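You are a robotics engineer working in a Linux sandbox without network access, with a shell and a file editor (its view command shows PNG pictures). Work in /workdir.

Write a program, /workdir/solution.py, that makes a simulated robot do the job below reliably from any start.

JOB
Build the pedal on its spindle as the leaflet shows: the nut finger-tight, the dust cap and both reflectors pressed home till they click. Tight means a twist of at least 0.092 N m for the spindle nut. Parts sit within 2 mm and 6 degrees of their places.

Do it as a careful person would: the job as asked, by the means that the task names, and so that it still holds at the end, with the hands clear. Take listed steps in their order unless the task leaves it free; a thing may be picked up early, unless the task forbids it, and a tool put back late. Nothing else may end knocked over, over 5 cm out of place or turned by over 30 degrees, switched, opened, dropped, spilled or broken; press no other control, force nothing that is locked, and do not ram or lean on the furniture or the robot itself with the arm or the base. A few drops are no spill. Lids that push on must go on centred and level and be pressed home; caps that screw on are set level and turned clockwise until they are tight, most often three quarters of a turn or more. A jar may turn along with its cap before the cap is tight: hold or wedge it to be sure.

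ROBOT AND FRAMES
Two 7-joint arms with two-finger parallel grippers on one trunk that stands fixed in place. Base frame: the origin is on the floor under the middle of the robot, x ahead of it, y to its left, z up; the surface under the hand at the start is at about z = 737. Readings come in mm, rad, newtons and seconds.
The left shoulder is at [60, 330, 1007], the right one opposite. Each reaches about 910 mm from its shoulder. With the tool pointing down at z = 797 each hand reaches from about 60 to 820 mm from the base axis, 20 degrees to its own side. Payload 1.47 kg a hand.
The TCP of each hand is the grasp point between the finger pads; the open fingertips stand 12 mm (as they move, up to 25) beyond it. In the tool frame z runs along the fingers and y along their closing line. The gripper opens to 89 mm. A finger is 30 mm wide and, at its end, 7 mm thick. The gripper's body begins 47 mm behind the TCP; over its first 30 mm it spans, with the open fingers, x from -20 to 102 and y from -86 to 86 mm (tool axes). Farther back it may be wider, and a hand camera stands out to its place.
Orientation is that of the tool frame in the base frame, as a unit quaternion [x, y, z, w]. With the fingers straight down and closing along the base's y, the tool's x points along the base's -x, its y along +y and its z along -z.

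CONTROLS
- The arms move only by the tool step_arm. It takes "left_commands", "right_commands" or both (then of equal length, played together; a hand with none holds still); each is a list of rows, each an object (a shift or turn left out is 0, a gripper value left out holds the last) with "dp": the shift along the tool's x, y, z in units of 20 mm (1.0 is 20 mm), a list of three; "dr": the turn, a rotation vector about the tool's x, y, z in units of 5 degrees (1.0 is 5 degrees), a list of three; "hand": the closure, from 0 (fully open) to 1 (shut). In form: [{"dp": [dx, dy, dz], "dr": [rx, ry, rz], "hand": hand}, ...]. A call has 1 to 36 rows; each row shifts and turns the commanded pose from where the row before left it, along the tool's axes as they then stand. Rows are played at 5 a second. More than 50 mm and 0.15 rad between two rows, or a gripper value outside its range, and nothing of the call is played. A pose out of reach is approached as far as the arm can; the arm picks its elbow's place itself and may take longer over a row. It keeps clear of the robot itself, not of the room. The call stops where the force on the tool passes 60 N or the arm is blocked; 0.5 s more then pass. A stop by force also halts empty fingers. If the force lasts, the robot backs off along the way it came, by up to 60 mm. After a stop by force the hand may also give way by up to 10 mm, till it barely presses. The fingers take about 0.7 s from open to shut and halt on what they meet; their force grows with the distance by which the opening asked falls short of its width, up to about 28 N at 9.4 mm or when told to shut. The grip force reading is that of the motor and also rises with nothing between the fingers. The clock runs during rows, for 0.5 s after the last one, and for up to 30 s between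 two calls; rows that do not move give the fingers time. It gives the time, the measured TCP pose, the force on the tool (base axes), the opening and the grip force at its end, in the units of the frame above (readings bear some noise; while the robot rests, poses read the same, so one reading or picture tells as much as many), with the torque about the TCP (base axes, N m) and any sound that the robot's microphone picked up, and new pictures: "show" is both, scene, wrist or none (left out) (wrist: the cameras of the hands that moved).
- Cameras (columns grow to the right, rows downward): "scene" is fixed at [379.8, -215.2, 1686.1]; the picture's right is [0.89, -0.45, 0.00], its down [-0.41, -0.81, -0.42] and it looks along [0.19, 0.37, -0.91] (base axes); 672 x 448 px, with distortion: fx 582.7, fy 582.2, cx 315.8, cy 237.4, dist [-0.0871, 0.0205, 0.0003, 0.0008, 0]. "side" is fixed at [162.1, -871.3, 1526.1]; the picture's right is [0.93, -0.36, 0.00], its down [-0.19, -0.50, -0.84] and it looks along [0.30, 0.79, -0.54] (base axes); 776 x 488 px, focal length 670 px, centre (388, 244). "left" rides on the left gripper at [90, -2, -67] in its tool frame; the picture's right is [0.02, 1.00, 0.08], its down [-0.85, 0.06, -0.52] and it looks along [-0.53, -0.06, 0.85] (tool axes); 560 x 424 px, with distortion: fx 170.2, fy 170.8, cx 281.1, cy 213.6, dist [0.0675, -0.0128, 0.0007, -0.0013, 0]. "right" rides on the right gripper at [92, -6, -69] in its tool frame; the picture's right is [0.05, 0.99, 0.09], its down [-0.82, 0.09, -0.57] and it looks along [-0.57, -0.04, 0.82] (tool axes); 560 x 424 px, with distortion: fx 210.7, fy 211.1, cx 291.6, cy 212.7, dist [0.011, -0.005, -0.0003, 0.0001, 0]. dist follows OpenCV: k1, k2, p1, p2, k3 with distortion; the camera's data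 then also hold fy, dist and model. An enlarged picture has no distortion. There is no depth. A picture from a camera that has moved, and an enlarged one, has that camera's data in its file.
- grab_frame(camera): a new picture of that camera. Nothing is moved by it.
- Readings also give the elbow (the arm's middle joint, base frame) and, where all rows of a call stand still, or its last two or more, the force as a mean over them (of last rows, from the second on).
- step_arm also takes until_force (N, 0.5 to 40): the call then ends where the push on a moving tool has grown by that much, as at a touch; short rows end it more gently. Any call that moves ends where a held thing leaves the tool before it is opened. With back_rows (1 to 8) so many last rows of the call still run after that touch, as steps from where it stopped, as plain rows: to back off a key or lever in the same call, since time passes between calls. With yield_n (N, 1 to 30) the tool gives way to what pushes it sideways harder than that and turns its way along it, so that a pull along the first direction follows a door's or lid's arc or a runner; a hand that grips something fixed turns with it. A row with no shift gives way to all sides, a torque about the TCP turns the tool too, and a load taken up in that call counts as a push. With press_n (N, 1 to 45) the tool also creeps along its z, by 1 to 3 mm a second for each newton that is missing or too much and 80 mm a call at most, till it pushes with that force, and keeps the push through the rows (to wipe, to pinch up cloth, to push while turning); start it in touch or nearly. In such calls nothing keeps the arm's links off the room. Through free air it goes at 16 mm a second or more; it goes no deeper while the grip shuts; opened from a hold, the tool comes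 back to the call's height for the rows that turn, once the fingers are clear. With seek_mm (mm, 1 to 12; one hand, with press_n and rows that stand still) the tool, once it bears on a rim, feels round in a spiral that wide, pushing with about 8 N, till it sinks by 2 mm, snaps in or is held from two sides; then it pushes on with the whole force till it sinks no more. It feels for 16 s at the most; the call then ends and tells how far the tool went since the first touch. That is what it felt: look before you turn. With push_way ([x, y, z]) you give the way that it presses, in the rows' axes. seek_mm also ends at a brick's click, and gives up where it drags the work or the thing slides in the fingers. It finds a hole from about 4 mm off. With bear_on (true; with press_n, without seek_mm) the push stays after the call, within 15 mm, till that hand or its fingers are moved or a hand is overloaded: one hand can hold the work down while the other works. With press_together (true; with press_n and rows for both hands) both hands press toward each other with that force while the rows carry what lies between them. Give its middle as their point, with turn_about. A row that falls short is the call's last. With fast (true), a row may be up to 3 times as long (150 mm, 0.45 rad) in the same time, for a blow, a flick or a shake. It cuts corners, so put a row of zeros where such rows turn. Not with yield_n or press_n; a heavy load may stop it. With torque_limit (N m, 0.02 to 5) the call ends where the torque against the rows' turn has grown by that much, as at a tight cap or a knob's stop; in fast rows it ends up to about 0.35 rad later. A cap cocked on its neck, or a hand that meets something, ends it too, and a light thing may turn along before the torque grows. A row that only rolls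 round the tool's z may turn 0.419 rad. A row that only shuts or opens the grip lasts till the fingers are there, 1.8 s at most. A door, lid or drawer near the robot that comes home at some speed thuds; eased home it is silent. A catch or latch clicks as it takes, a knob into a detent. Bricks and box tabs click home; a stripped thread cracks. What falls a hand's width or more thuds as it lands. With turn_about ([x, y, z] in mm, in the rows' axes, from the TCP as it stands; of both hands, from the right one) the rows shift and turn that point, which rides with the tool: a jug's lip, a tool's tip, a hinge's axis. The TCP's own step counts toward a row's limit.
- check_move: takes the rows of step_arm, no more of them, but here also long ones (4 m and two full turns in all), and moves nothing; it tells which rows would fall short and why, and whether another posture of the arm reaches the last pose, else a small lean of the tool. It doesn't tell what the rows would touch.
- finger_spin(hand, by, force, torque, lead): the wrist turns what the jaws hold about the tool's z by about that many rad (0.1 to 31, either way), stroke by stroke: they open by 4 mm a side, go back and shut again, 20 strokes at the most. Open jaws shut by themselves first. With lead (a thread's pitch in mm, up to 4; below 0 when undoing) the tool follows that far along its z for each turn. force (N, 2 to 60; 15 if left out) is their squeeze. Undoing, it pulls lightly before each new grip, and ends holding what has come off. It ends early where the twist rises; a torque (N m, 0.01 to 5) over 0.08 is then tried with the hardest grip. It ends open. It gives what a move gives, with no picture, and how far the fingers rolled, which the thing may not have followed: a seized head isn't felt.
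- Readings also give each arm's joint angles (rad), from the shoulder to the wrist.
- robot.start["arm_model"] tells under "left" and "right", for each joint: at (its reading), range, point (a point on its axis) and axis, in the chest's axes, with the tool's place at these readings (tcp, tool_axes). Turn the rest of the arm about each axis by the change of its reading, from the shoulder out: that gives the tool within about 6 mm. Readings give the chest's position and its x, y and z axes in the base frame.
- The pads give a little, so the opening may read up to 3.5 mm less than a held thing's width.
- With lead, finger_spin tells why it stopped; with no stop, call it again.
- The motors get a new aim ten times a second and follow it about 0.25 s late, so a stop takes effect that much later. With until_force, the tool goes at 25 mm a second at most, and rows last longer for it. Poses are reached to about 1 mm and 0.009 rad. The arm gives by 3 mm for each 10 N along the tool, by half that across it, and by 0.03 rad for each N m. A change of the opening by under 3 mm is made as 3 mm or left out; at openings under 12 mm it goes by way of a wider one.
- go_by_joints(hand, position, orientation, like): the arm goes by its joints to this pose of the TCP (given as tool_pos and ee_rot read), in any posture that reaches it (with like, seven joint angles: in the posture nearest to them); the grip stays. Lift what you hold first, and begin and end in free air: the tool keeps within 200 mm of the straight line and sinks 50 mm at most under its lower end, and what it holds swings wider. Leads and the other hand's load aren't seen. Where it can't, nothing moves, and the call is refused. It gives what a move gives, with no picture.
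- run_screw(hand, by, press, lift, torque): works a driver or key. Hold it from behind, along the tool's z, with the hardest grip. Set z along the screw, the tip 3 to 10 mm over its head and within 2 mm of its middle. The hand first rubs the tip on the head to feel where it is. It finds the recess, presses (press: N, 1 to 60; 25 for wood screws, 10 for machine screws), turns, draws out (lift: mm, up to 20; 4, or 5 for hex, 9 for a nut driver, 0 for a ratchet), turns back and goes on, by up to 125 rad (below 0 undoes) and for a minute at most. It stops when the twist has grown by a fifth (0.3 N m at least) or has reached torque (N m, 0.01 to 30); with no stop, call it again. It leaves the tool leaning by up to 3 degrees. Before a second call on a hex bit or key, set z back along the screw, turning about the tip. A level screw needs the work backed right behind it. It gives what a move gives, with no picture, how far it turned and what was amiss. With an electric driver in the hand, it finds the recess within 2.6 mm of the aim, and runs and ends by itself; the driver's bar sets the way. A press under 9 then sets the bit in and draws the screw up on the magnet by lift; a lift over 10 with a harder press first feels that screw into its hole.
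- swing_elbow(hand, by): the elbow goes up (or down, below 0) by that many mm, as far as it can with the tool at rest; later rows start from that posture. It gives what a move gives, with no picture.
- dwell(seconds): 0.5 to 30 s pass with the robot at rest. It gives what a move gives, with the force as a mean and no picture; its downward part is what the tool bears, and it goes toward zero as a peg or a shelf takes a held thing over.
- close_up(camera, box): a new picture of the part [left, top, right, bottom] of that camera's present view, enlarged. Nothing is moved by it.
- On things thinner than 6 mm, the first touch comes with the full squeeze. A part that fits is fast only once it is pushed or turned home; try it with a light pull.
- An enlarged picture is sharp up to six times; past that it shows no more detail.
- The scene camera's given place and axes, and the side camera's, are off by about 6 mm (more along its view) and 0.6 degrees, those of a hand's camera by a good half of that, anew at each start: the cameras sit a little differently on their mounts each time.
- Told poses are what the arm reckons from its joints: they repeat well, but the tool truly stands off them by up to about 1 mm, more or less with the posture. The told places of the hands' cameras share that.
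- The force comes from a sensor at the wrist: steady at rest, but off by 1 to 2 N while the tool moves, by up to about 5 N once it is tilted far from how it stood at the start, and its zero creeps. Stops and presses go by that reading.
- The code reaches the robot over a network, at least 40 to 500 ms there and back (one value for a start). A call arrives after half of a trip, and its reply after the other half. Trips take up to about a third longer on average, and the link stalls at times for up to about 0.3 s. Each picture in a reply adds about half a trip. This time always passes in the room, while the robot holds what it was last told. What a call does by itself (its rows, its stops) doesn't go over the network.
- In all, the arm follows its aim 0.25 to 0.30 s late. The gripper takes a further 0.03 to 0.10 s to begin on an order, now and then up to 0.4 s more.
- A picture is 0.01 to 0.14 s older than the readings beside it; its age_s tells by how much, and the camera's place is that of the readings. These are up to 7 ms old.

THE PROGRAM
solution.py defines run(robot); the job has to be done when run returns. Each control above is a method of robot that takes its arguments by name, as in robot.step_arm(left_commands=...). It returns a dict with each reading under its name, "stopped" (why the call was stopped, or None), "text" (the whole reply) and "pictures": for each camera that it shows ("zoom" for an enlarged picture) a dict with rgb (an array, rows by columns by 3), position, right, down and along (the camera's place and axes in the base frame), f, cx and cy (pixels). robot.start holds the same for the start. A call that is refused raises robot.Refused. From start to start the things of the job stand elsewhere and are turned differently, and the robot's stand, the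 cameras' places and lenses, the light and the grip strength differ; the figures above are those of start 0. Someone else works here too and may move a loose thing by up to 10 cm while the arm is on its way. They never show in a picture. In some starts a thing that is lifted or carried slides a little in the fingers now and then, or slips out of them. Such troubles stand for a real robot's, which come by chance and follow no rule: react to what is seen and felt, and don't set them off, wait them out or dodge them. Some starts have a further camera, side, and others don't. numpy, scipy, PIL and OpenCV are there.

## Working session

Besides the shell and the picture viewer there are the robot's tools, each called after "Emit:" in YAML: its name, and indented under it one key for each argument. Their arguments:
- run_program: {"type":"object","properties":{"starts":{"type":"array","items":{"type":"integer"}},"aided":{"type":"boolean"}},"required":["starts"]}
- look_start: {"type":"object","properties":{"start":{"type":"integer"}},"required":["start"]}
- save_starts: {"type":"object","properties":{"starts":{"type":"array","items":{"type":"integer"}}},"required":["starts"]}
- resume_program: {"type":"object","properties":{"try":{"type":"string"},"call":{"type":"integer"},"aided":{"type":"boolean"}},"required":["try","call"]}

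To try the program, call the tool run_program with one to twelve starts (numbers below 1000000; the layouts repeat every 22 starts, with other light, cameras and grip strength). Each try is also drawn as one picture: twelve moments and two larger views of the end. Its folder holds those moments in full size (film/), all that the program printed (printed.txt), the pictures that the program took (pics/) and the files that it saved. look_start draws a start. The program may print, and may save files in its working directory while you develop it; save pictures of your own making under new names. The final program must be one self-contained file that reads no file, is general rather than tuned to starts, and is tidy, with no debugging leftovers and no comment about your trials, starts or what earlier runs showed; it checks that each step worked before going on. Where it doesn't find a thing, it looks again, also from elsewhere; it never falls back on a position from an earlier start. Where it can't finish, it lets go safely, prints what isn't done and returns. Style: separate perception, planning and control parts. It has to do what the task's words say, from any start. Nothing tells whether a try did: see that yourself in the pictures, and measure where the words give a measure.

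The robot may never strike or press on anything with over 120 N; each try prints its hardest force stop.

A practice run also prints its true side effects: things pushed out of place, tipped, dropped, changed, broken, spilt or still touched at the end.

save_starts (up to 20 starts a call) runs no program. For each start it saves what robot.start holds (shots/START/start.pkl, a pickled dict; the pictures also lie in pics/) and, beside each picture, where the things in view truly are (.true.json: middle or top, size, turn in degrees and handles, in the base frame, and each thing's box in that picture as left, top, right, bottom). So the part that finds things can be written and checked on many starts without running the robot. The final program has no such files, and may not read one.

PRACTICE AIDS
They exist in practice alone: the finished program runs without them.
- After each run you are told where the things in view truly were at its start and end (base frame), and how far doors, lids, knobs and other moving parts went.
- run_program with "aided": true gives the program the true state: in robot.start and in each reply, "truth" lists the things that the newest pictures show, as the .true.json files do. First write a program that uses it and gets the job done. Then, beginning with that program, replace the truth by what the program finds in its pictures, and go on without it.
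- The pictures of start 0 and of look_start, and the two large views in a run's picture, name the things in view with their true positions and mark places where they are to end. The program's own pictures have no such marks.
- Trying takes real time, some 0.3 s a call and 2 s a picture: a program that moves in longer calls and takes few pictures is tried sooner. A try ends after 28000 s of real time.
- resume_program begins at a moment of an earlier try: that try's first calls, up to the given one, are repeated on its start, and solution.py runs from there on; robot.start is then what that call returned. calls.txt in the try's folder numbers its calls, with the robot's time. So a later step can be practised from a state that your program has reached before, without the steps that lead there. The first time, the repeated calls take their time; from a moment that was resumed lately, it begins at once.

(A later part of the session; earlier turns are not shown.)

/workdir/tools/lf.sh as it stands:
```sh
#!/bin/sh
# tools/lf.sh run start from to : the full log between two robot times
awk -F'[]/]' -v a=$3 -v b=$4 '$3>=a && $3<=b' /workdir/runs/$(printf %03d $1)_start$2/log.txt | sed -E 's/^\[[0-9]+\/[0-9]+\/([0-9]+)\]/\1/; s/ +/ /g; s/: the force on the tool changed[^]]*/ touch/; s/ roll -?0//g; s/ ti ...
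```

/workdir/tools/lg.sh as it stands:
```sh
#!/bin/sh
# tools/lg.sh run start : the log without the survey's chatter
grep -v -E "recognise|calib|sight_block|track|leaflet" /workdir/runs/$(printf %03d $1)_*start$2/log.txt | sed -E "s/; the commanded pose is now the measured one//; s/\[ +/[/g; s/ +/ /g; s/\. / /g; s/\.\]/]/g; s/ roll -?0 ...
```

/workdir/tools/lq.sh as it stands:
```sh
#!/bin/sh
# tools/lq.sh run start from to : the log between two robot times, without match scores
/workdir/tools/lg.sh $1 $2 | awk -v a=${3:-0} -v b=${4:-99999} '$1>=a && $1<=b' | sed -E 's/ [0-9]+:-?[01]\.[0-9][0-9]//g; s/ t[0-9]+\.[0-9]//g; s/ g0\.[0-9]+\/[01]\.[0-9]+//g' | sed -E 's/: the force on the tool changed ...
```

```bash
cd /workdir && W=260 tools/lq.sh 39 114 | grep -v "^[0-9]* held\|not reached" | cut -c1-260 | head -150
```

```text
40 size_block [618.05 -42.18 749.07] yaw -2.7 0.9593 
46 transfer seal left cost 7.7 w 23 pick [566 97 776] face -155 lean -0 end [612 -38 864] face 147 lean -0 h 58.0 foot [7 -0 19.37]
76 loose seal True [573.3 101.3 758.94] [573.3 101.3 756.97] yaw -14.9 table 737.8 
76 transfer seal left cost 7.8 w 23 pick [573 101 776] face -150 lean -0 end [619 -41 865] face 147 lean -0 h 58.0 foot [0 0 19.37]
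89 work_free True -11.3:0 w 22.7
89 transfer seal left cost 6.8 w 23 end [619 -41 865] face 147 lean -0 h 58.0 foot [0 0 19.37]
97 fixture True [618.84 -41.44 749.04] yaw -2.7
109 press [9 5 1.8] 9.0 8.8:0 w 22.7
117 press [26.1 8 4 ] 26.0 26.0:0 w 22.7
120 touch seal right cost 5.5 w 0 end [610 -46 821] face -153 lean 52 foot [-20.84 0 28.98]
152 fixture True [619.18 -41.12 746.34] yaw -2.7
152 mounted seal True [1.21 0.78 38.43] yaw -1.4 tilt 18.0 high 61 
152 touch seal right cost 5.0 w 0 end [615 -47 819] face -123 lean 45 foot [-19.79 0 29.99]
158 UNWIND right [-1 -8 25 108 -1 69 24]
178 press [51.7 14 3.5] 7.8 7.3:5 7.6:10(-4,-2) 7.8:15(-4,-2) 8.1:0>-2.9 w 13.1
186 press [47.9 14 3.5] 5.7 5.2:3 5.4:9 5.7:14 6.0:0>-2.6 w 13.1
198 press [46.2 22 3.5] 10.2 1.4:3 1.7:9(-4,-1) 1.9:14(-4,-1) 4.4:13 8.3:12 9.1:17 9.3:22 10.2:22 9.7:-1 w 13.1
210 press [40 22 3.5] 12.0 0.3:6 1.2:9 4.7:9>-1.9 6.7:10>-2.1 10.7:11>-2.9 11.6:13>-3.0 11.8:19(-4,-3)>-3.0 12.0:24(-4,-3)>-3.1 12.2:2>-4.4 w 13.1
220 press [32 22 3.5] 9.6 0.6:4>-1.6 0.8:11(-4,-1)>-1.6 1.3:14 4.3:15 6.2:15 8.2:18 9.6:24 9.3:1 w 13.1
231 press [26.4 22 3.5] 6.0 1.1:5 1.3:9 4.3:10 5.3:14>-1.9 5.5:20(-4,-2)>-2.0 5.6:21>-2.1 6.0:24>-2.4 6.8:0>-3.7 w 13.1
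246 press [24.4 30 3.5] 18.5 4.4:4 4.6:11 5.2:15 7.2:16 7.4:22(-4,-2) 14.0:16 14.7:21 15.0:26(-4,-2) 18.3:26 18.5:31 17.4:2 w 13.1
259 press [9.9 38 3.5] 4.1 3.0:2 3.3:8 3.4:14(-4,-2) 3.5:17 3.8:25(-5,-4)>-1.7 3.9:29(-5,-3)>-1.8 4.0:32>-1.9 4.1:39(-5,-3)>-2.0 3.4:3 w 13.1
273 fixture True [619.6 -40.42 745.94] yaw -2.7
273 mounted seal True [0.31 0.04 0.16] yaw 0.0 tilt 4.5 high 33 
273 transfer red bearing right cost 7.3 w 23 pick [631 91 774] face -145 lean 37 end [608 -47 808] face -153 lean 37 h 0.0 foot [-1.75 -0 24.48]
289 loose red bearing True [643.42 99.73 756.08] [643.42 99.73 753.2 ] yaw 15.0 table 734.0 
289 transfer red bearing right cost 7.6 w 23 pick [637 96 773] face -150 lean 45 end [614 -43 807] face -153 lean 45 h 0.0 foot [-9.04 -0 19.44]
302 work_free True -4.9:-1 -11.0:0 w 22.7
302 transfer red bearing right cost 4.4 w 23 end [614 -43 807] face -153 lean 45 h 0.0 foot [-9.04 -0 19.44]
309 fixture True [620.23 -40.56 745.7 ] yaw -2.7
324 press [9 5 1.8] 8.5 1.6:0 5.5:0 6.6:0 8.5:0 w 22.7
345 press [80.7 8 4 ] 68.7 3.5:1 32.1:1 63.9:0 67.6:0 68.6:5 68.7:9 69.7:-2 w 22.7
348 touch red bearing right cost 5.4 w 0 end [611 -45 824] face -153 lean 52 foot [-22.29 0 30.09]
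356 fixture True [619.89 -40.62 746.02] yaw -2.8
356 mounted red bearing True [0.4 0.14 10.03] yaw -0.1 tilt 1.2 high -149 
356 touch red bearing right cost 4.8 w 0 end [613 -44 825] face -153 lean 45 foot [-21.08 0 31.28]
378 press [20.3 14 3.5] 4.1 3.6:5 3.9:9 3.8:12 4.1:14(-4,-2) 3.8:2 w 12.8
390 press [20.1 22 3.5] 6.5 3.3:1 3.5:6 3.6:10 3.7:14 5.7:16(-5,-2) 6.3:20(-5,-2)>-1.6 6.4:21>-1.7 6.5:23(-5,-2)>-1.7 6.1:2 w 12.8
402 press [17.6 22 3.5] 5.1 2.7:2 2.8:6 2.9:10(-4,-2) 4.2:12 4.8:16 4.9:21(-4,-3) 5.0:21 5.1:24(-4,-2) 4.4:2 w 12.8
417 press [16.5 30 3.5] 9.7 2.7:2 2.9:8 3.0:11 4.3:13 5.3:18(-5,-3)>-1.7 5.4:21(-4,-2)>-1.8 5.7:26(-5,-3)>-2.0 8.0:26(-4,-2)>-2.1 9.6:28>-2.1 9.7:30>-2.1 9.1:2>-2.3 w 12.8
433 press [10.8 38 3.5] 4.6 2.6:2 2.6:8 2.7:11 2.8:15 3.8:17 3.9:23(-5,-3) 4.1:25(-4,-2) 4.3:30(-4,-2) 4.4:34(-5,-3) 4.5:37(-4,-2) 4.6:39(-4,-2) 3.8:2 w 12.8
447 fixture True [620.66 -39.93 745.9 ] yaw -2.7
447 mounted red bearing True [0.51 0.12 0.15] yaw 1.0 tilt 0.8 high -152 
447 transfer body left cost 3.5 w 31 pick [784 150 826] face 174 lean 15 end [616 -37 877] face 147 lean 15 h 0.0 foot [-18.31 -0 90.21]
476 loose body True [787.68 148.63 776.42] [787.68 148.63 736.82] yaw 84.2 table 736.8 
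476 transfer body left cost 3.5 w 31 pick [782 149 829] face 174 lean 15 end [614 -38 879] face 147 lean 15 h 0.0 foot [-18.37 -0 90.41]
498 work_free True -3.8:-1 -7.4:-2 -10.3:-1 w 30.7
498 transfer body left cost 0.7 w 31 end [614 -38 879] face 147 lean 15 h 0.0 foot [-18.37 -0 90.41]
506 fixture True [619.67 -40.06 748.81] yaw -2.7
518 press [9 5 1.8] 8.7 8.8:0 w 30.7
543 press [83.8 8 4 ] 82.9 82.9:2 82.9:7 82.9:8 82.9:2 w 30.7
546 touch body left cost 1.6 w 0 end [626 -44 898] face 147 lean 10 foot [-26.92 0 106.8 ]
553 fixture True [620.01 -40.01 748.97] yaw -2.7 body [0.12 0.03 0.89] yaw 60.0
553 touch body left cost 1.3 w 31 end [620 -39 876] face 102 lean 5 foot [-6.16 0 87.53]
569 fixture True [620.4 -39.92 750.3 ] yaw -2.7 body [0.06 0.05 0 ] yaw 60.0
592 fixture True [620.31 -40.04 750.16] yaw -2.7 body [0.1 0.01 0 ] yaw 90.3
592 transfer green bearing left cost 1.6 w 21 pick [553 -172 778] face 135 lean 5 end [613 -35 894] face 147 lean 5 h 12.8 foot [6.71 -0 20.73]
609 loose green bearing True [560.11 -177.14 760.21] [560.11 -177.14 756.86] yaw 0.1 table 737.7 
609 transfer green bearing left cost 1.6 w 21 pick [554 -171 777] face 135 lean 5 end [615 -34 893] face 147 lean 5 h 12.8 foot [6.71 -0 20.73]
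627 work_free True -0.4:-6 -0.4:-6 -1.1:-4 -1.8:-2 -2.4:-2 -9.0:0 w 21.1
627 transfer green bearing left cost 0.1 w 21 end [615 -34 893] face 147 lean 5 h 12.8 foot [6.71 -0 20.73]
634 fixture True [620.16 -40.02 749.45] yaw -2.7 body [0.12 0 0 ] yaw 90.3
646 press [7.4 2 1.8] 2.2 2.2:2 2.1:1 w 21.1
653 press [7.4 5 1.8] 3.8 3.8:2 3.8:5 3.8:1 w 21.1
658 press [3.3 8 4 ] 1.9 0.0:4 1.4:6 1.9:7 1.9:9 1.9:0 w 21.1
662 touch green bearing left cost 0.9 w 0 end [620 -40 896] face 147 lean -0 foot [0 0 35.49]
668 fixture True [620.36 -40.2 749.62] yaw -2.7 body [0 0 0] yaw 90.3
668 mounted green bearing True [0.26 -0.03 13.2 ] yaw -0.7 tilt 0.4 high -146 
668 touch green bearing left cost 0.9 w 0 end [620 -40 896] face 147 lean -0 foot [0 0 35.49]
687 press [23.3 14 3.5] 8.9 7.0:5 7.0:8 7.1:13 7.4:14 8.9:14 8.8:1 w 10.4
697 press [18.4 14 3.5] 6.1 3.8:4 4.0:8 4.8:11 6.1:14 6.3:2 w 10.4
712 press [16.3 22 3.5] 13.2 4.0:1 4.1:5 4.4:9 5.3:12 6.3:15 8.6:16 12.7:15 13.1:19 13.2:23 13.0:3 w 9.9
728 press [7.1 38 3.5] 4.0 3.9:2 4.0:6 4.0:10 4.0:14 4.0:19(-5,3) 4.0:22 4.0:26 4.0:29 4.0:34(-4,3) 4.0:37 4.0:39 4.0:2 w 10.4
738 fixture True [621 -41.13 749.56] yaw -2.7 body [-0.34 0.76 0 ] yaw 81.8
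738 mounted green bearing True [-0.42 0.6 0.15] yaw 1.0 tilt 0.6 high -63 
738 touch body left cost 1.3 w 31 end [620 -39 876] face 113 lean 5 foot [-6.16 0 87.51]
755 fixture True [620.6 -39.98 749.42] yaw -2.7 body [0 0 0] yaw 81.8
777 fixture True [620.81 -40.06 749.65] yaw -2.8 body [0 0 0] yaw 90.8
777 transfer nut right cost 4.0 w 13 pick [656 -140 777] face 140 lean -5 end [629 -36 902] face -153 lean -5 h 7.2 foot [-6.6 0 28.21]
796 UNWIND right [-1 -8 25 108 -1 70 25]
805 loose nut True [650.09 -134.6 749.36] [650.09 -134.6 745.02] yaw 20.5 table 733.5 
805 transfer nut right cost 4.0 w 13 pick [657 -140 773] face 140 lean -5 end [630 -37 898] face -153 lean -5 h 7.2 foot [-6.6 0 28.21]
816 work_free True -5.3:0 -8.7:0 w 12.5
816 transfer nut right cost 0.1 w 13 end [630 -37 898] face -153 lean -5 h 7.2 foot [-6.6 0 28.21]
827 fixture True [621.2 -39.91 745.92] yaw -2.7 body [0 0 0] yaw 90.7
844 press [5.9 5 1.8] 5.1 2.9:0 5.1:0 5.1:2 5.1:5 5.1:-1 w 12.5
849 is_held_down True 0.0:-7 0.0:-3 w 12.5
852 touch nut right cost 0.1 w 13 end [621 -40 891] face -123 lean -0 foot [0 0 26.88]
861 fixture True [620.88 -39.86 745.57] yaw -2.7 body [0 0 0] yaw 90.6
861 mounted nut True [-0.07 -0.15 6.9 ] yaw 0.9 tilt 0.4 high 138 
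861 touch nut right cost 0.1 w 13 end [621 -40 890] face 178 lean -0 foot [0 0 26.88]
935 reply right ['fingers rolled: 17.977', 'strokes: 7'] [620 -40 893] face 48 lean -1 roll -1 w 20.0 F [-0.9 -0.3 0.5]
1009 reply right ['fingers rolled: 16.04', 'strokes: 8', 'stopped: the twist at the wrist rose to the torque asked for'] [620 -40 890] face -172 lean 1 roll 1 w 20.0 F [-0.7 -0.6 0.4]
1018 fixture True [621.32 -40.19 745.95] yaw -2.8 body [0 0 0] yaw 90.4
1018 mounted nut True [-0.15 -0.18 0.38] yaw 27.7 tilt 0.4 high -171 
1018 transfer dust cap None
1018 SETBACK it could not be taken from where it was last seen
1032 transfer dust cap left cost 18.3 w 31 pick [638 187 762] face 135 lean 60 end [475 169 764] face -150 lean -30 foot [0.68 -0 15.61]
1060 loose dust cap True [644.12 180.2 745.7 ] [644.12 180.2 755.7 ] yaw 1.5 tilt 180.0 table 735.7 
1060 transfer dust cap left cost 18.3 w 31 pick [634 190 763] face 137 lean 60 end [475 169 765] face -150 lean -30 foot [0.68 -0 15.61]
1071 UNWIND left [4 -7 21 108 -1 70 25]
1090 work_free True -12.2:0 w 30.7
1090 transfer dust cap left cost 13.7 w 31 end [475 169 765] face -150 lean -30 foot [0.68 -0 15.61]
1117 press [30 2 1.8] 19.1 19.1:2 19.1:0 w 30.7
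1121 transfer dust cap right cost 7.1 w 31 pick [449 153 761] face -150 lean 60 end [624 -44 884] face 133 lean -30 h 0.9 foot [4.43 0 24.72]
1145 loose dust cap True [459.59 160.5 750.57] [468.25 165.49 750.57] yaw 119.9 tilt 90.0 table 735.0 
1145 transfer dust cap right cost 7.3 w 31 pick [454 157 763] face -150 lean 60 end [615 -25 876] face -77 lean -30 h 0.9 foot [-2.57 0 20.22]
1159 work_free True -10.9:0 w 30.7
1159 transfer dust cap right cost 3.7 w 31 end [615 -25 876] face -77 lean -30 h 0.9 foot [-2.57 0 20.22]
1174 fixture True [620.76 -39.68 746.33] yaw -2.7 body [0 -0 0] yaw 90.7
1187 press [7.6 5 1.8] 1.0 0.7:2 0.8:4 1.0:7 1.0:-2 w 30.7
1198 press [7.6 5 1.8] -0.7 -0.8:3 -0.7:6 -0.8:0 w 30.7
1209 press [7.6 5 1.8] -1.6 -1.9:2 -1.7:5 -1.6:7 -1.5:-2 w 30.7
1218 press [7.6 5 1.8] -3.1 -3.3:3 -3.1:6 -3.0:-4 w 30.7
1229 press [7.6 5 1.8] -2.5 -2.8:2 -2.6:4 -2.5:6 -2.5:-5 w 30.7
1230 SETBACK it did not go on
1230 transfer dust cap right cost 5.5 w 31 end [623 -50 872] face 103 lean -34 h 0.9 foot [-2.15 0.03 15.77]
1248 fixture True [620.78 -40.66 746.09] yaw -2.6 body [-0 0 0] yaw 81.7
1266 press [7.6 5 1.8] -3.6 -3.8:2 -3.7:5 -3.6:7 -3.6:-5 w 30.7
1278 press [7.6 5 1.8] -4.0 -4.1:3 -4.0:6 -4.2:-6(4,2) w 30.7
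1297 SETBACK the right hand did not get where it was sent
1297 transfer dust cap right cost 5.7 w 31 end [622 -51 872] face 94 lean -34 h 0.9 foot [-2.15 0.01 15.78]
1309 fixture True [619.55 -41.49 745.88] yaw -3.4 body [-0 0 0] yaw 84.8
1322 press [7.6 5 1.8] -3.5 -3.9:3 -3.5:6 -3.6:-4 w 30.7
1334 press [7.6 5 1.8] -4.0 -4.0:4 -4.0:6 -4.2:-6 w 30.7
1347 press [7.6 5 1.8] -4.5 -4.5:4 -4.5:5 -4.5:-5 w 30.7
1360 press [7.6 5 1.8] -3.8 -4.0:3 -3.9:5 -3.8:7 -3.8:-6 w 30.7
1374 press [7.6 5 1.8] -3.9 -4.0:2 -3.9:5 -3.9:7 -4.0:-5 w 30.7
1374 SETBACK it did not go on
1374 transfer dust cap right cost 6.2 w 31 end [615 -50 871] face 65 lean -33 h 0.9 foot [-1.95 -0.36 15.21]
1388 fixture True [619.75 -41.34 746.28] yaw -3.6 body [0 -0 0] yaw 85.5
1402 press [7.6 5 1.8] -5.2 -5.3:2 -5.3:4 -5.2:7 -5.3:-7 w 30.7
1413 press [7.6 5 1.8] -3.1 -3.3:3 -3.1:6 -3.2:-4 w 30.7
1424 press [7.6 5 1.8] -3.6 -3.8:2 -3.6:5 -3.6:-4 w 30.7
1442 press [7.6 5 1.8] -3.7 -4.0:2 -3.8:5 -3.7:6 -3.7:-6 w 30.7
1460 SETBACK the right hand did not get where it was sent
1460 transfer dust cap right cost 6.3 w 31 end [616 -50 872] face 65 lean -33 h 0.9 foot [-1.96 0.34 15.19]
1472 fixture False [619.75 -41.34 746.28] yaw -3.6 body [0 -0 0] yaw 85.5
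1479 SETBACK a move was refused (it found no way there; nothing moved)
1479 transfer dust cap right cost 7.6 w 31 end [621 -51 872] face 95 lean -33 h 0.9 foot [-1.96 0.34 15.19]
1488 fixture False [619.75 -41.34 746.28] yaw -3.6 body [0 -0 0] yaw 85.5
1496 SETBACK a move was refused (it found no way there; nothing moved)
1496 transfer dust cap right cost 8.0 w 31 end [619 -32 872] face -85 lean -33 h 0.9 foot [-1.96 0.34 15.19]
1511 fixture False [619.75 -41.34 746.28] yaw -3.6 body [0 -0 0] yaw 85.5
1519 SETBACK a move was refused (it found no way there; nothing moved)
1519 transfer dust cap right cost 8.3 w 31 end [616 -50 872] face 65 lean -33 h 0.9 foot [-1.96 0.34 15.19]
1540 fixture False [619.75 -41.34 746.28] yaw -3.6 body [0 -0 0] yaw 85.5
1548 SETBACK a move was refused (it found no way there; nothing moved)
1548 transfer dust cap right cost 9.6 w 31 end [621 -51 872] face 95 lean -33 h 0.9 foot [-1.96 0.34 15.19]
1559 fixture False [619.75 -41.34 746.28] yaw -3.6 body [0 -0 0] yaw 85.5
```

```bash
cd /workdir && W=330 tools/lf.sh 39 114 1015 1300 | grep -v "^[0-9]* press"; W=300 tools/lf.sh 39 114 0 50 | grep cap; W=330 tools/lf.sh 39 114 1440 1500
```

```text
1018 fixture True [621.32 -40.19 745.95] yaw -2.8 body [0. 0. 0.] yaw 90.4 v72:0.81 v73:0.77 =0.77 t0.3 v72:0.75 v73:0.75 =0.69 t0.3 g0.956/0.959
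1018 mounted nut True [-0.15 -0.18 0.38] yaw 27.7 tilt 0.4 high -171 v72:0.77 v73:0.70 =0.65 t0.4 
1018 transfer dust cap None
1018 SETBACK it could not be taken from where it was last seen
1032 track [621.72 -41.67 745.95] yaw -2.7 [622.06 -40.95 745.95] yaw -2.7 v74:0.93 v74:0.57
1032 recognise dust cap [647.6 180.41 749.44] -> 0.91 [647.75 176.75 754.44] yaw -0.0 tilt 180.0 v79:0.87 v79:0.88 v79:0.91 
1032 transfer dust cap left cost 18.3 w 31 pick [638. 187. 762.] face 135 lean 60 end [475. 169. 764.] face -150 lean -30 h None foot [ 0.68 -0. 15.61]
1060 loose dust cap True [644.12 180.2 745.7 ] [644.12 180.2 755.7 ] yaw 1.5 tilt 180.0 table 735.7 v80:0.73 v81:0.89 =0.84 t179.7 v80:0.73 v81:0.72 =0.68 t1.9 
1060 transfer dust cap left cost 18.3 w 31 pick [634. 190. 763.] face 137 lean 60 end [475. 169. 765.] face -150 lean -30 h None foot [ 0.68 -0. 15.61]
1071 UNWIND left [ 4. -7. 21. 108. -1. 70. 25.]
1090 work_free True -12.2:0 w 30.7
1090 transfer dust cap left cost 13.7 w 31 end [475. 169. 765.] face -150 lean -30 h None foot [ 0.68 -0. 15.61]
1103 held d(tool) [-1.09 0. 0.34] rot [-0.07 1.32 -0.15] v82:0.61
1121 transfer dust cap right cost 7.1 w 31 pick [449. 153. 761.] face -150 lean 60 end [624. -44. 884.] face 133 lean -30 h 0.9 foot [ 4.43 0. 24.72]
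1145 loose dust cap True [459.59 160.5 750.57] [468.25 165.49 750.57] yaw 119.9 tilt 90.0 table 735.0 v83:0.88 v84:0.82 =0.82 t89.6 v83:0.56 v84:0.56 =0.55 t90.5 
1145 transfer dust cap right cost 7.3 w 31 pick [454. 157. 763.] face -150 lean 60 end [615. -25. 876.] face -77 lean -30 h 0.9 foot [-2.57 0. 20.22]
1159 work_free True -10.9:0 w 30.7
1159 transfer dust cap right cost 3.7 w 31 end [615. -25. 876.] face -77 lean -30 h 0.9 foot [-2.57 0. 20.22]
1174 fixture True [620.76 -39.68 746.33] yaw -2.7 body [ 0. -0. 0.] yaw 90.7 v85:0.74 v86:0.78 =0.74 t0.3 v85:0.74 v86:0.46 =0.73 t0.2 g0.957/0.959
1174 held d(tool) [ 0.56 -0.02 -1.1 ] rot [ 0.14 1.61 -0.13] v87:0.78
1180 held d(tool) [ 0.25 0.04 -0.18] rot [0.04 0.07 0.11] v88:0.80
1193 held d(tool) [ 0.02 0.06 -0.04] rot [ 0.06 -0.09 0.22] v89:0.82
1203 held d(tool) [-0.77 -0.11 -2.84] rot [0. 2.72 0.06] v90:0.80
1213 held d(tool) [ 0.3 0.01 -0.17] rot [-0.11 0.36 -0.08] v91:0.77
1223 held d(tool) [ 0.07 0.05 -0.12] rot [-0.07 -0.19 -0.02] v92:0.77
1230 SETBACK it did not go on
1230 transfer dust cap right cost 5.5 w 31 end [623. -50. 872.] face 103 lean -34 h 0.9 foot [-2.15 0.03 15.77]
1248 fixture True [620.78 -40.66 746.09] yaw -2.6 body [-0. 0. 0.] yaw 81.7 v93:0.49 v94:0.72 =0.60 t0.3 v93:0.53 v94:0.74 =0.61 t0.4 v93:0.40 v94:0.46 =0.55 t0.2 v93:0.78 v94:0.69 =0.70 t0.2 g0.956/0.959
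1248 held d(tool) [-0. -0.05 0.06] rot [ 0.01 0.15 -0.07] v95:0.86
1260 held d(tool) [-0.02 -0. 0.01] rot [-0.08 -0.06 -0.12] v96:0.75
1273 held d(tool) [ 0.01 0.03 -0.05] rot [-0.08 -0.15 -0.08] v97:0.76
1297 SETBACK the right hand did not get where it was sent
1297 transfer dust cap right cost 5.7 w 31 end [622. -51. 872.] face 94 lean -34 h 0.9 foot [-2.15 0.01 15.78]
46 recognise dust cap [645.2 142.62 752.56] -> 0.94 [644.02 142.04 737.56] yaw -5.7 v13:0.94 v13:0.94 v13:0.80 
1442 press [7.6 5. 1.8] -3.7 -4.0:2(-2,-1) -3.8:5(-1,0) -3.7:6(-2,0) -3.7:-6(2,2) w 30.7
1460 SETBACK the right hand did not get where it was sent
1460 transfer dust cap right cost 6.3 w 31 end [616. -50. 872.] face 65 lean -33 h 0.9 foot [-1.96 0.34 15.19]
1472 fixture False [619.75 -41.34 746.28] yaw -3.6 body [ 0. -0. 0.] yaw 85.5 v113:0.11 v114:0.20 =0.06 t0.0 v113:0.10 v114:0.15 =0.11 t0.0 v113:0.16 v114:0.24 =0.04 t0.1 v113:0.12 v114:0.14 =0.06 t0.0
1479 SETBACK a move was refused (it found no way there; nothing moved)
1479 transfer dust cap right cost 7.6 w 31 end [621. -51. 872.] face 95 lean -33 h 0.9 foot [-1.96 0.34 15.19]
1488 fixture False [619.75 -41.34 746.28] yaw -3.6 body [ 0. -0. 0.] yaw 85.5 v115:0.10 v116:0.08 =0.02 t0.1 v115:0.12 v116:0.11 =0.07 t0.0 v115:0.15 v116:0.04 =-0.00 t0.1 v115:0.11 v116:0.16 =0.11 t0.1
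1496 SETBACK a move was refused (it found no way there; nothing moved)
1496 transfer dust cap right cost 8.0 w 31 end [619. -32. 872.] face -85 lean -33 h 0.9 foot [-1.96 0.34 15.19]
```

```bash
cd /workdir && cat src/35_perception.py
```

```text
def crossing(views, points):
    """Where the lines of sight from the views through these points meet."""
    ways = [unit(point - view.eye) for view, point in zip(views, points)]
    across = [np.eye(3) - np.outer(way, way) for way in ways]
    return np.linalg.solve(sum(across), sum(a @ view.eye for a, view in zip(across, views)))


def measure(views, shape, guesses, radius, spread, blockers=()):
    """Finds the shape in each of two views and fits it to both: (the poorer agreement, pose)."""
    found = [match(view, shape, guesses, radius, spread, blockers, level=False) for view in views]
    best = best_of(found)[1]
    crossed = shift(*crossing(views, [apply(pose, shape.middle) for _, pose in found]) - apply(best, shape.middle)) @ best
    poses = [refine(views, shape, pose, spread, reach, blockers)
             for pose, reach in ((best, 1.5), (crossed, 1.5), (crossed, shape.radius / 13))]
    return best_of((min(agreement(view, shape, pose, blockers) for view in views), pose) for pose in poses)


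# ---------------------------------------------------------------------------------------------
# Perception: cameras, and finding things on the table
# ---------------------------------------------------------------------------------------------

SEEN = 0.3  # the agreement from which a shape counts as seen where it is expected
FOUND = 0.45  # the same for a search of the whole table
SURE = 0.6  # from here on no other lookout needs trying
PLAIN = 0.7  # from here on no other pose needs trying
LOOSE = [4, 4, 4, 4, 4, 4]  # the spread of a fit to a loose part
PAINTS = {"blue": (-1, 0, 1), "orange": (1, 0, -1), "red": (1, -1.6, 0.6), "green": (-1, 1.6, -0.6),
          "black": (-0.3, -0.4, -0.3)}  # weights of the logarithms of red, green and blue


def picture_pose(picture):
    pose = shift(*picture["position"])
    pose[:3, :3] = Rotation.from_matrix(np.transpose([picture[k] for k in ("right", "down", "along")])).as_matrix()
    return pose


class Camera:
    """A hand's camera. Its mount is its pose in the tool frame."""

    def __init__(self, robot, side, tool):
        self.robot, self.side = robot, side
        self.lens = robot.grab_frame(camera=side)["pictures"][side]
        self.told = self.mount = inverse(tool) @ picture_pose(self.lens)
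        self.calibrated = False

    def shoot(self, points):
        """An enlarged picture of these points of the tool frame, and the tool's pose according to it."""
        lens, local = self.lens, apply(inverse(self.mount), points)
        flat = np.clip(local[:, :2] / np.maximum(local[:, 2:], 1.0), -1.7, 1.7)
        square = np.minimum(dot(flat, flat), 3.0)[:, None]
        k1, k2 = lens.get("dist", (0, 0))[:2]
        pixels = flat * (1 + k1 * square + k2 * square ** 2) * lens["f"] + [lens["cx"], lens["cy"]]
        size = np.array(lens["rgb"].shape[1::-1])
        low, high = np.clip([pixels.min(0), pixels.max(0)], 0, size)
        extent = size * max(1 / 6, *(high - low) / size)
        corner = np.clip((low + high - extent) / 2, 0, size - extent)
        frame = [int(round(value)) for value in (*corner, *corner + extent)]
        picture = self.robot.close_up(camera=self.side, box=frame)["pictures"]["zoom"]
        return picture, picture_pose(picture) @ inverse(self.told)

    def sight_fingers(self, width, which):
        """Sightings of some of the two fingers, for calibrating."""
        poses = [fingers(np.eye(4), width)[k][1] for k in which]
        picture, _ = self.shoot(np.vstack([around(apply(pose, finger_shape().points), 9) for pose in poses]))
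        return [(View(picture, self.told), pose) for pose in poses]

    def calibrate(self, sightings):
        score, error = camera_error(sightings)
        if score > SEEN:
            self.mount, self.calibrated = error @ self.told, True


def around(points, margin):
    """Points that enclose these with a margin."""
    return (np.reshape(points, (-1, 1, 3)) + margin * np.vstack([np.eye(3), -np.eye(3)])).reshape(-1, 3)


def paint_map(view, paint):
    return np.log(view.rgb + 8) @ np.float32(PAINTS[paint])


def painted(view, part, pose, blockers=()):
    """Whether the red or green band that tells the three rings apart is as it should be for this part."""
    if part.paint not in ("red", "green", "black"):
        return True
    points = apply(pose, part.shape.cloud)
    points = points[unblocked(view, points, blockers)]
    if len(points) < 8:
        return False
    redness = paint_map(view, "red")
    green, red = np.percentile(sample(redness, view.project(points)[None]), [8, 92]) - np.median(redness)
    return part.paint == ("black" if max(red, -green) < 0.3 else "red" if red > -green else "green")


class Overhead:
    """A view redrawn as a map of a level plane, with the parts hidden by known things marked."""

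    def __init__(self, view, low, high, height, cell):
        xs, ys = np.meshgrid(*[np.arange(a, b, cell) for a, b in zip(low, high)])
        self.view, self.cell, self.points = view, cell, np.dstack([xs, ys, np.full(xs.shape, height)])
        self.pixels = view.project(self.points)
        blur = max(0.3, 0.4 * cell / np.median(view.grain(self.points)))
        self.tones = np.log(sample(cv2.GaussianBlur(view.rgb, (0, 0), blur), self.pixels) + 8)

    def blurred(self, image, size):
        return cv2.GaussianBlur(image, (0, 0), size / self.cell)

    def open_to_view(self, things):
        hidden = np.zeros(self.view.size[::-1], np.uint8)
        for shape, pose in [*things, *self.view.blockers]:
            pixels = np.clip(self.view.project(around(apply(pose, shape.points), 2.5)), -1e4, 1e4)
            cv2.fillConvexPoly(hidden, cv2.convexHull(pixels.astype(np.int32)), 255)
        return (sample(hidden, self.pixels) == 0) & self.view.shows(self.points)

    def contrast(self):
        """The tones against those of the ground round about."""
        ground = cv2.medianBlur(np.uint8(70 * (self.tones - 2)), 2 * int(45 / self.cell) + 1)
        return self.tones - (np.float32(ground) / 70 + 2)

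    def peaks(self, scores, count, apart):
        """The highest (score, point), keeping a distance from each other."""
        scores, found = scores.copy(), []
        while len(found) < count and scores.max() > 0:
            row, col = np.unravel_index(scores.argmax(), scores.shape)
            found.append((float(scores[row, col]), self.points[row, col]))
            cv2.circle(scores, (int(col), int(row)), int(apart / self.cell), 0, -1)
        return found

    def spots(self, part, things):
        """Places that look like the part in colour and size."""
        likeness = self.contrast @ np.float32(PAINTS[part.paint])
        size = 2.5 if part.paint == "orange" else min(part.shape.radius / 2.2, 10)
        scores = self.blurred(likeness * self.open_to_view(things), size)
        window = np.ones((2 * int(2.5 * size / self.cell) + 1,) * 2, np.uint8)
        scores = np.minimum(scores, cv2.morphologyEx(scores, cv2.MORPH_TOPHAT, window))
        return self.peaks(scores, 6, max(12, 0.6 * part.shape.radius))

    def busy_spots(self, part, things):
        """Places with edges in all directions, as on bare steel, which has no colour of its own."""
        fine = self.blurred(self.tones, 0.7)
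        slope = cv2.Scharr(fine, -1, 1, 0) + 1j * cv2.Scharr(fine, -1, 0, 1)
        field = (slope ** 2).sum(-1) * self.open_to_view(things)
        total, real, imaginary = [self.blurred(np.float32(values), 0.5 * part.shape.radius)
                                  for values in (abs(field), field.real, field.imag)]
        return self.peaks(np.sqrt(np.maximum(total - np.hypot(real, imaginary), 0)), 6, 14)


def block_spots(overhead):
    """Places where something blue-grey is ringed by wood."""
    blueness = overhead.blurred(overhead.tones @ np.float32(PAINTS["blue"]), 6)

    def ring(radius):
        return np.array([ndimage.shift(blueness, radius / overhead.cell * spin[:2, 0], order=0, mode="nearest")
                         for spin in spins(22.5)])
    scores = np.percentile(ring(32), 25, axis=0) - np.percentile(ring(80), 75, axis=0)
    return [point for _, point in overhead.peaks(np.float32(scores * overhead.open_to_view([])), 3, 60)]


def sight_block(view, point):
    """The view and a pose, of any size, in which the block shows near this point; None if it does not."""
    guesses = [shift(*point) @ spin @ grown(size) for spin in spins(5, 90) for size in (0.88, 0.92, 0.96, 1.0, 1.05)]
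    score, pose = match(view, block_shape(), guesses, 35, [5, 5, 10, 0.3, 0.3, 5])
    return (view, pose) if score > FOUND else None


def size_block(sightings):
    """The block's pose and scale from two sightings."""
    (views, poses), shape = zip(*sightings), block_shape()
    middles = [apply(pose, 27 * UP) for pose in poses]
    ratio = length(crossing(views, middles) - views[0].eye) / length(middles[0] - views[0].eye)
    pose = refine(views, shape, about(views[0].eye, grown(ratio)) @ poses[0], [4, 4, 4, 0.6, 0.6, 2, 0.03], 2.5)
    return upright(pose, np.zeros(3)), float(length(pose[:3, 0]))


def track_board(view, scene):
    """Brings the places of the board and of the block up to date from one view, as far as they show in it."""
    def tracked(shape, pose):
        guesses = [pose @ turn(z=angle) for angle in range(-42, 43, 3)]
        score, found = match(view, shape, guesses, 110, [5, 5, 0.001, 0.001, 0.001, 5])
        return upright(found, np.zeros(3)) if score > SEEN else pose

    scene.move_board(tracked(scene.board_shape, scene.board))
    scene.move_block(tracked(scene.block_shape, scene.block))


def board_side(view, block, scale):
    """The square block's pose, turned so that the board and its fittings lie as in the view."""
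    shapes = [board_shape(), *fitting_shapes()[3:]]
    return best_of((sum(Trace(view, shape, block @ spin @ grown(scale)).best_shift(1, 4)[0] for shape in shapes),
                    block @ spin) for spin in spins(90))[1]


def find_leaflet(view, scene):
    """The pose of the sheet, from the step to white at its foot behind the board; None if there is none."""
    brightness = cv2.GaussianBlur(-paint_map(view, "black"), (0, 0), 1)
    depths, sides = np.arange(150, 380, 2.0), np.arange(-400, 401, 10.0)
    grid = np.dstack([*np.meshgrid(depths, sides), np.zeros((len(sides), len(depths)))])
    found = []
    for angle in np.arange(-30, 31):
        frame = placed(scene.board, [*scene.board[:2, 3], scene.table]) @ turn(z=angle)
        points = apply(frame, grid)
        seen = view.shows(points) & ~scene.over_board(points - 10 * frame[:3, 0])
        step = ndimage.correlate1d(sample(brightness, view.project(points)), np.repeat([-1, 0, 1], [5, 1, 5]) / 5, 1)
        scores = ndimage.uniform_filter1d(np.where(seen, np.tanh(2 * step), 0.15), 41, 0, mode="constant")
        row, col = np.unravel_index(scores.argmax(), scores.shape)
        found.append((scores[row, col], frame @ shift(*grid[row, col])))
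    score, pose = best_of(found)
    return pose if score > 0.25 else None


def resting_guesses(view, scene, part, point, rotations):
    """The part lying in each of these ways, so that its middle shows where this point does."""
    poses, pixel = [], view.project(point)
    for rotation in rotations:
        middle = point
        for _ in range(2):
            pose = part.resting(rotation, scene.ground(middle))
            middle = view.cast(pixel, apply(pose, part.shape.middle))
        poses.append(part.resting(rotation, scene.ground(middle)))
    return poses


def leads(overheads, scene, part):
    """The places where the part is most likely to lie, by colour, by texture and by outline."""
    things = scene.things(*scene.fittings[:len(PEGS)] if part.round else ())[1:]
    cues = [Overhead.spots] * (part.paint in PAINTS) + [Overhead.busy_spots] * (part.paint in ("steel", "red", "green"))
    ranked = []
    for cue in cues:
        found = sorted(((strength, overhead.view, point) for overhead in overheads
                        for strength, point in cue(overhead, part, things)), key=lambda entry: -entry[0])
        for strength, view, point in found[:10 if len(part.rests) < 30 else 4]:
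            grain = view.grain(point)
            shrink = max(1, round(part.shape.radius / 32 / grain))
            outline = max(Trace(view, part.shape, guess).best_shift(shrink, 0.6 * part.shape.radius / grain)[0]
                          for guess in resting_guesses(view, scene, part, point, part.rests))
            ranked.append((outline * np.sqrt(strength / found[0][0]), point))
    points = []
    for _, point in sorted(ranked, key=lambda entry: -entry[0]):
        if all(length(point - other) > 10 for other in points):
            points.append(point)
    return points[:4]


def likeliest(view, shape, fits):
    """The best of these (agreement, pose). Of two that agree alike, the one that accounts for more edges wins."""
    return max(fits, key=lambda entry: entry[0] * Trace(view, shape, entry[1]).weights.sum() ** 0.15)


def homed_in(find, part, pose, angle, propped):
    """The best (agreement, pose) that find gives for guesses round this pose.

    A part that may be propped up is tipped this way and that for as long as it then shows better.
    """
    def turned(axes, by):
        middle = apply(pose, part.shape.middle)
        return [pose] + [about(middle, turn(*sign * by * axis)) @ pose for axis in axes for sign in (-1, 1)]

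    before, (score, pose) = 0.0, find(turned([UP], angle))
    while propped and max(before + 0.02, SEEN) < score < PLAIN + 0.1:
        before, (score, pose) = score, best_of([(score, pose), find(turned(pose[:3, :3].T, 10))])
    return score, pose


def recognise(view, scene, part, point):
    """How well the part shows near this point, lying on any face or propped up: (agreement, pose)."""
    blockers, shape, propped = scene.standing(part.shape), part.shape, scene.may_prop(part, point)
    find = functools.partial(match, view, shape, radius=4, spread=LOOSE, blockers=blockers)

    def best(rotations):
        _, pose = find(resting_guesses(view, scene, part, point, rotations), radius=6 + 0.6 * shape.radius)
        return likeliest(view, shape, [homed_in(find, part, pose @ flip, 5, propped and part.round) for flip in part.flips])

    score, pose = best(part.rests)
    if propped and part is not scene.body and score < PLAIN:
        leaning = best([spin @ turn(x=lean) @ turn(z=90)
                        for spin in spins(12 if part.keyed else 30) for lean in (20, 40, 60, 78)])
        score, pose = best_of([(score, pose), leaning]) if leaning[0] > PLAIN - 0.1 else (score, pose)
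    rotation = placed(part.squared(pose, 12 if propped else 45), 0)
    rested, = resting_guesses(view, scene, part, apply(pose, shape.middle), [rotation])
    return score * painted(view, part, pose, blockers), rested


# ---------------------------------------------------------------------------------------------
# Perception: measuring from close by
# ---------------------------------------------------------------------------------------------

def gauge(views, scene, pose):
    """Brings the kit's size up to date from two views of the body, its largest part. Returns the body's pose."""
    body, blockers = scene.body, scene.standing(scene.body.shape)
    growth = length(refine(views, body.shape, pose, LOOSE + [0.02], 1.2, blockers)[:3, 0])
    scene.gauged.append(scene.scale * growth)
    if abs(np.median(scene.gauged) - scene.scale) > 0.002:
        scene.resize(float(np.median(scene.gauged)))
    return refine(views, body.shape, pose, LOOSE, 1.2, blockers)


def measure_loose(views, scene, part):
    """Brings a loose part's pose up to date. Returns whether it is still where it was seen."""
    blockers, middle = scene.standing(part.shape), part.middle
    find = functools.partial(measure, views, part.shape, radius=14, spread=LOOSE, blockers=blockers)
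    propped = scene.may_prop(part, middle)
    score, pose = likeliest(views[0], part.shape,
                            [homed_in(find, part, part.pose @ flip, 10, propped) for flip in part.flips])
    if score < SEEN or not any(painted(view, part, pose, blockers) for view in views):
        return False
    if part is scene.body and score > FOUND:
        pose = gauge(views, scene, pose)
    pose = part.squared(pose, 8 if propped else 20)
    offset = apply(pose, part.shape.middle) - middle
    if length(offset) < 8:
        scene.reframe(shift(*offset[:2]))
    rise = apply(pose, part.shape.points)[:, 2].min() - scene.ground(middle + offset)[2]
    if abs(rise) < 5:
        scene.reframe(shift(z=rise))
    part.pose = pose
    return True


def measure_upright(views, scene, shape, pose, period):
    """Measures a thing that may have slid or turned about its upright axis: (agreement, pose)."""
    found = (-1.0, pose)
    for angles in ((0, -5, 5), np.arange(0, period, 6)):
        guesses = [(found[1] if found[0] > FOUND else pose) @ turn(z=angle) for angle in angles]
        found = best_of([found, measure(views, shape, guesses, 14, [4, 4, 4, 0.1, 0.1, 3], scene.standing(shape))])
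        if found[0] > SURE + 0.05:
            break
    turned = heading(found[1][:3, 0]) - heading(pose[:3, 0])
    return found[0], found[1] @ turn(z=wrapped(turned, period) - turned)


def measure_fixture(views, scene):
    """Brings the poses of the block and of the body on it up to date. Returns whether they were seen."""
    body = scene.body
    score, pose = measure_upright(views, scene, scene.block_shape, scene.block, 90)
    block = upright(pose, UP * SPINDLE_TIP * scene.scale) if score > FOUND else scene.block
    if not body.mounted:
        scene.move_block(block)
        return score > FOUND
    score, pose = measure_upright(views, scene, body.shape, body.pose, 180)
    if score < FOUND:
        return False
    pose = upright(gauge(views, scene, pose) if score > SURE else pose, UP * 0.9 * body.shape.high[2])
    if body.seated:  # it hides much of the block, and tells the spindle's place better
        block = placed(block, place(pose) - place(body.seat.home))
    scene.move_block(block)
    scene.move_body(pose)
    if body.seated and not scene.top_bearing.seated:  # till then it may lean
        score, block = measure(views, thread_shape().scaled(scene.scale), [block], 3, [1, 1, 0.1, 0.01, 0.01, 0.01],
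                               scene.standing(scene.block_shape))
        if score > FOUND:
            scene.block = placed(scene.block, [*block[:2, 3], scene.block[2, 3]])
    return True


def measure_mounted(views, scene, part):
    """Brings up to date the pose of a part that was let go on its seat. Returns whether it is still there."""
    home, blockers = scene.home(part), scene.standing(part.shape)
    heights = np.arange(0, max(apply(inverse(home), place(part.pose))[2], 0) + 4, 4)

    def best(turns):
        guesses = [home @ shift(z=height) @ spin for height in heights for spin in turns]
        return measure(views, part.shape, guesses, 3, [0.5, 0.5, 3, 3, 3, 6], blockers)

    score, pose = best(spins(15, 60) if part.seat.threaded else [np.eye(4)])
    if part.round and score < SURE:  # it may hang askew
        score, pose = best_of([(score, pose), best([spin @ turn(x=lean) for spin in spins(30) for lean in (14, 28)])])
    offset = apply(inverse(home) @ pose, part.shape.middle) - part.shape.middle
    if score < (FOUND if part.round else SEEN) or length(offset[:2]) > 4 or offset[2] < -3:
        return False
    part.pose = pose
    return any(painted(view, part, pose, blockers) for view in views)


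def height_above_home(scene, part):
    return part.middle[2] - apply(scene.home(part), part.shape.middle)[2]


def body_skew(scene):
    """How far the mounted body's wings are turned from the board's long side."""
    return wrapped(heading(scene.body.pose[:3, 0]) - heading(scene.block[:3, 1]), 180)


def measure_held(view, tool, part, expected):
    """The held part's pose in the tool frame, or None. It may have slid, swung or rolled between the pads."""
    pivot, sideways = UP * (fingertip(10) - 6), turn(z=heading(tool[:3, 1]) - 90)
    spread = [0.7, 0.5, 2, 0.5, 2, 0.5 if part.keyed else 4]
    if part.keyed and abs(expected[1, 1]) > 0.7:  # of a slab seen face on, the distance and the swing hardly show
        spread[0] = spread[4] = 0.25
    swung = [about(pivot, turn(y=angle)) @ expected for angle in range(-48, 49, 8)]
    rolled = [expected @ turn(z=angle) for angle in range(-24, 25, 8)]
    score, pose = match(view, part.shape, [tool @ expected], 2.5, spread, axes=sideways, level=False)
    if score < SURE:
        moved = match(view, part.shape, tool @ np.array(swung + rolled), 12, spread, axes=sideways, level=False)
        score, pose = moved if moved[0] > score + 0.1 else (score, pose)
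    return inverse(tool) @ pose if score > SEEN else None
```

```bash
cd /workdir && python3 dev/view.py 3 520 39/114:-13,-79,81,83,87,90,93,95,97
```

```text
(no output)
```

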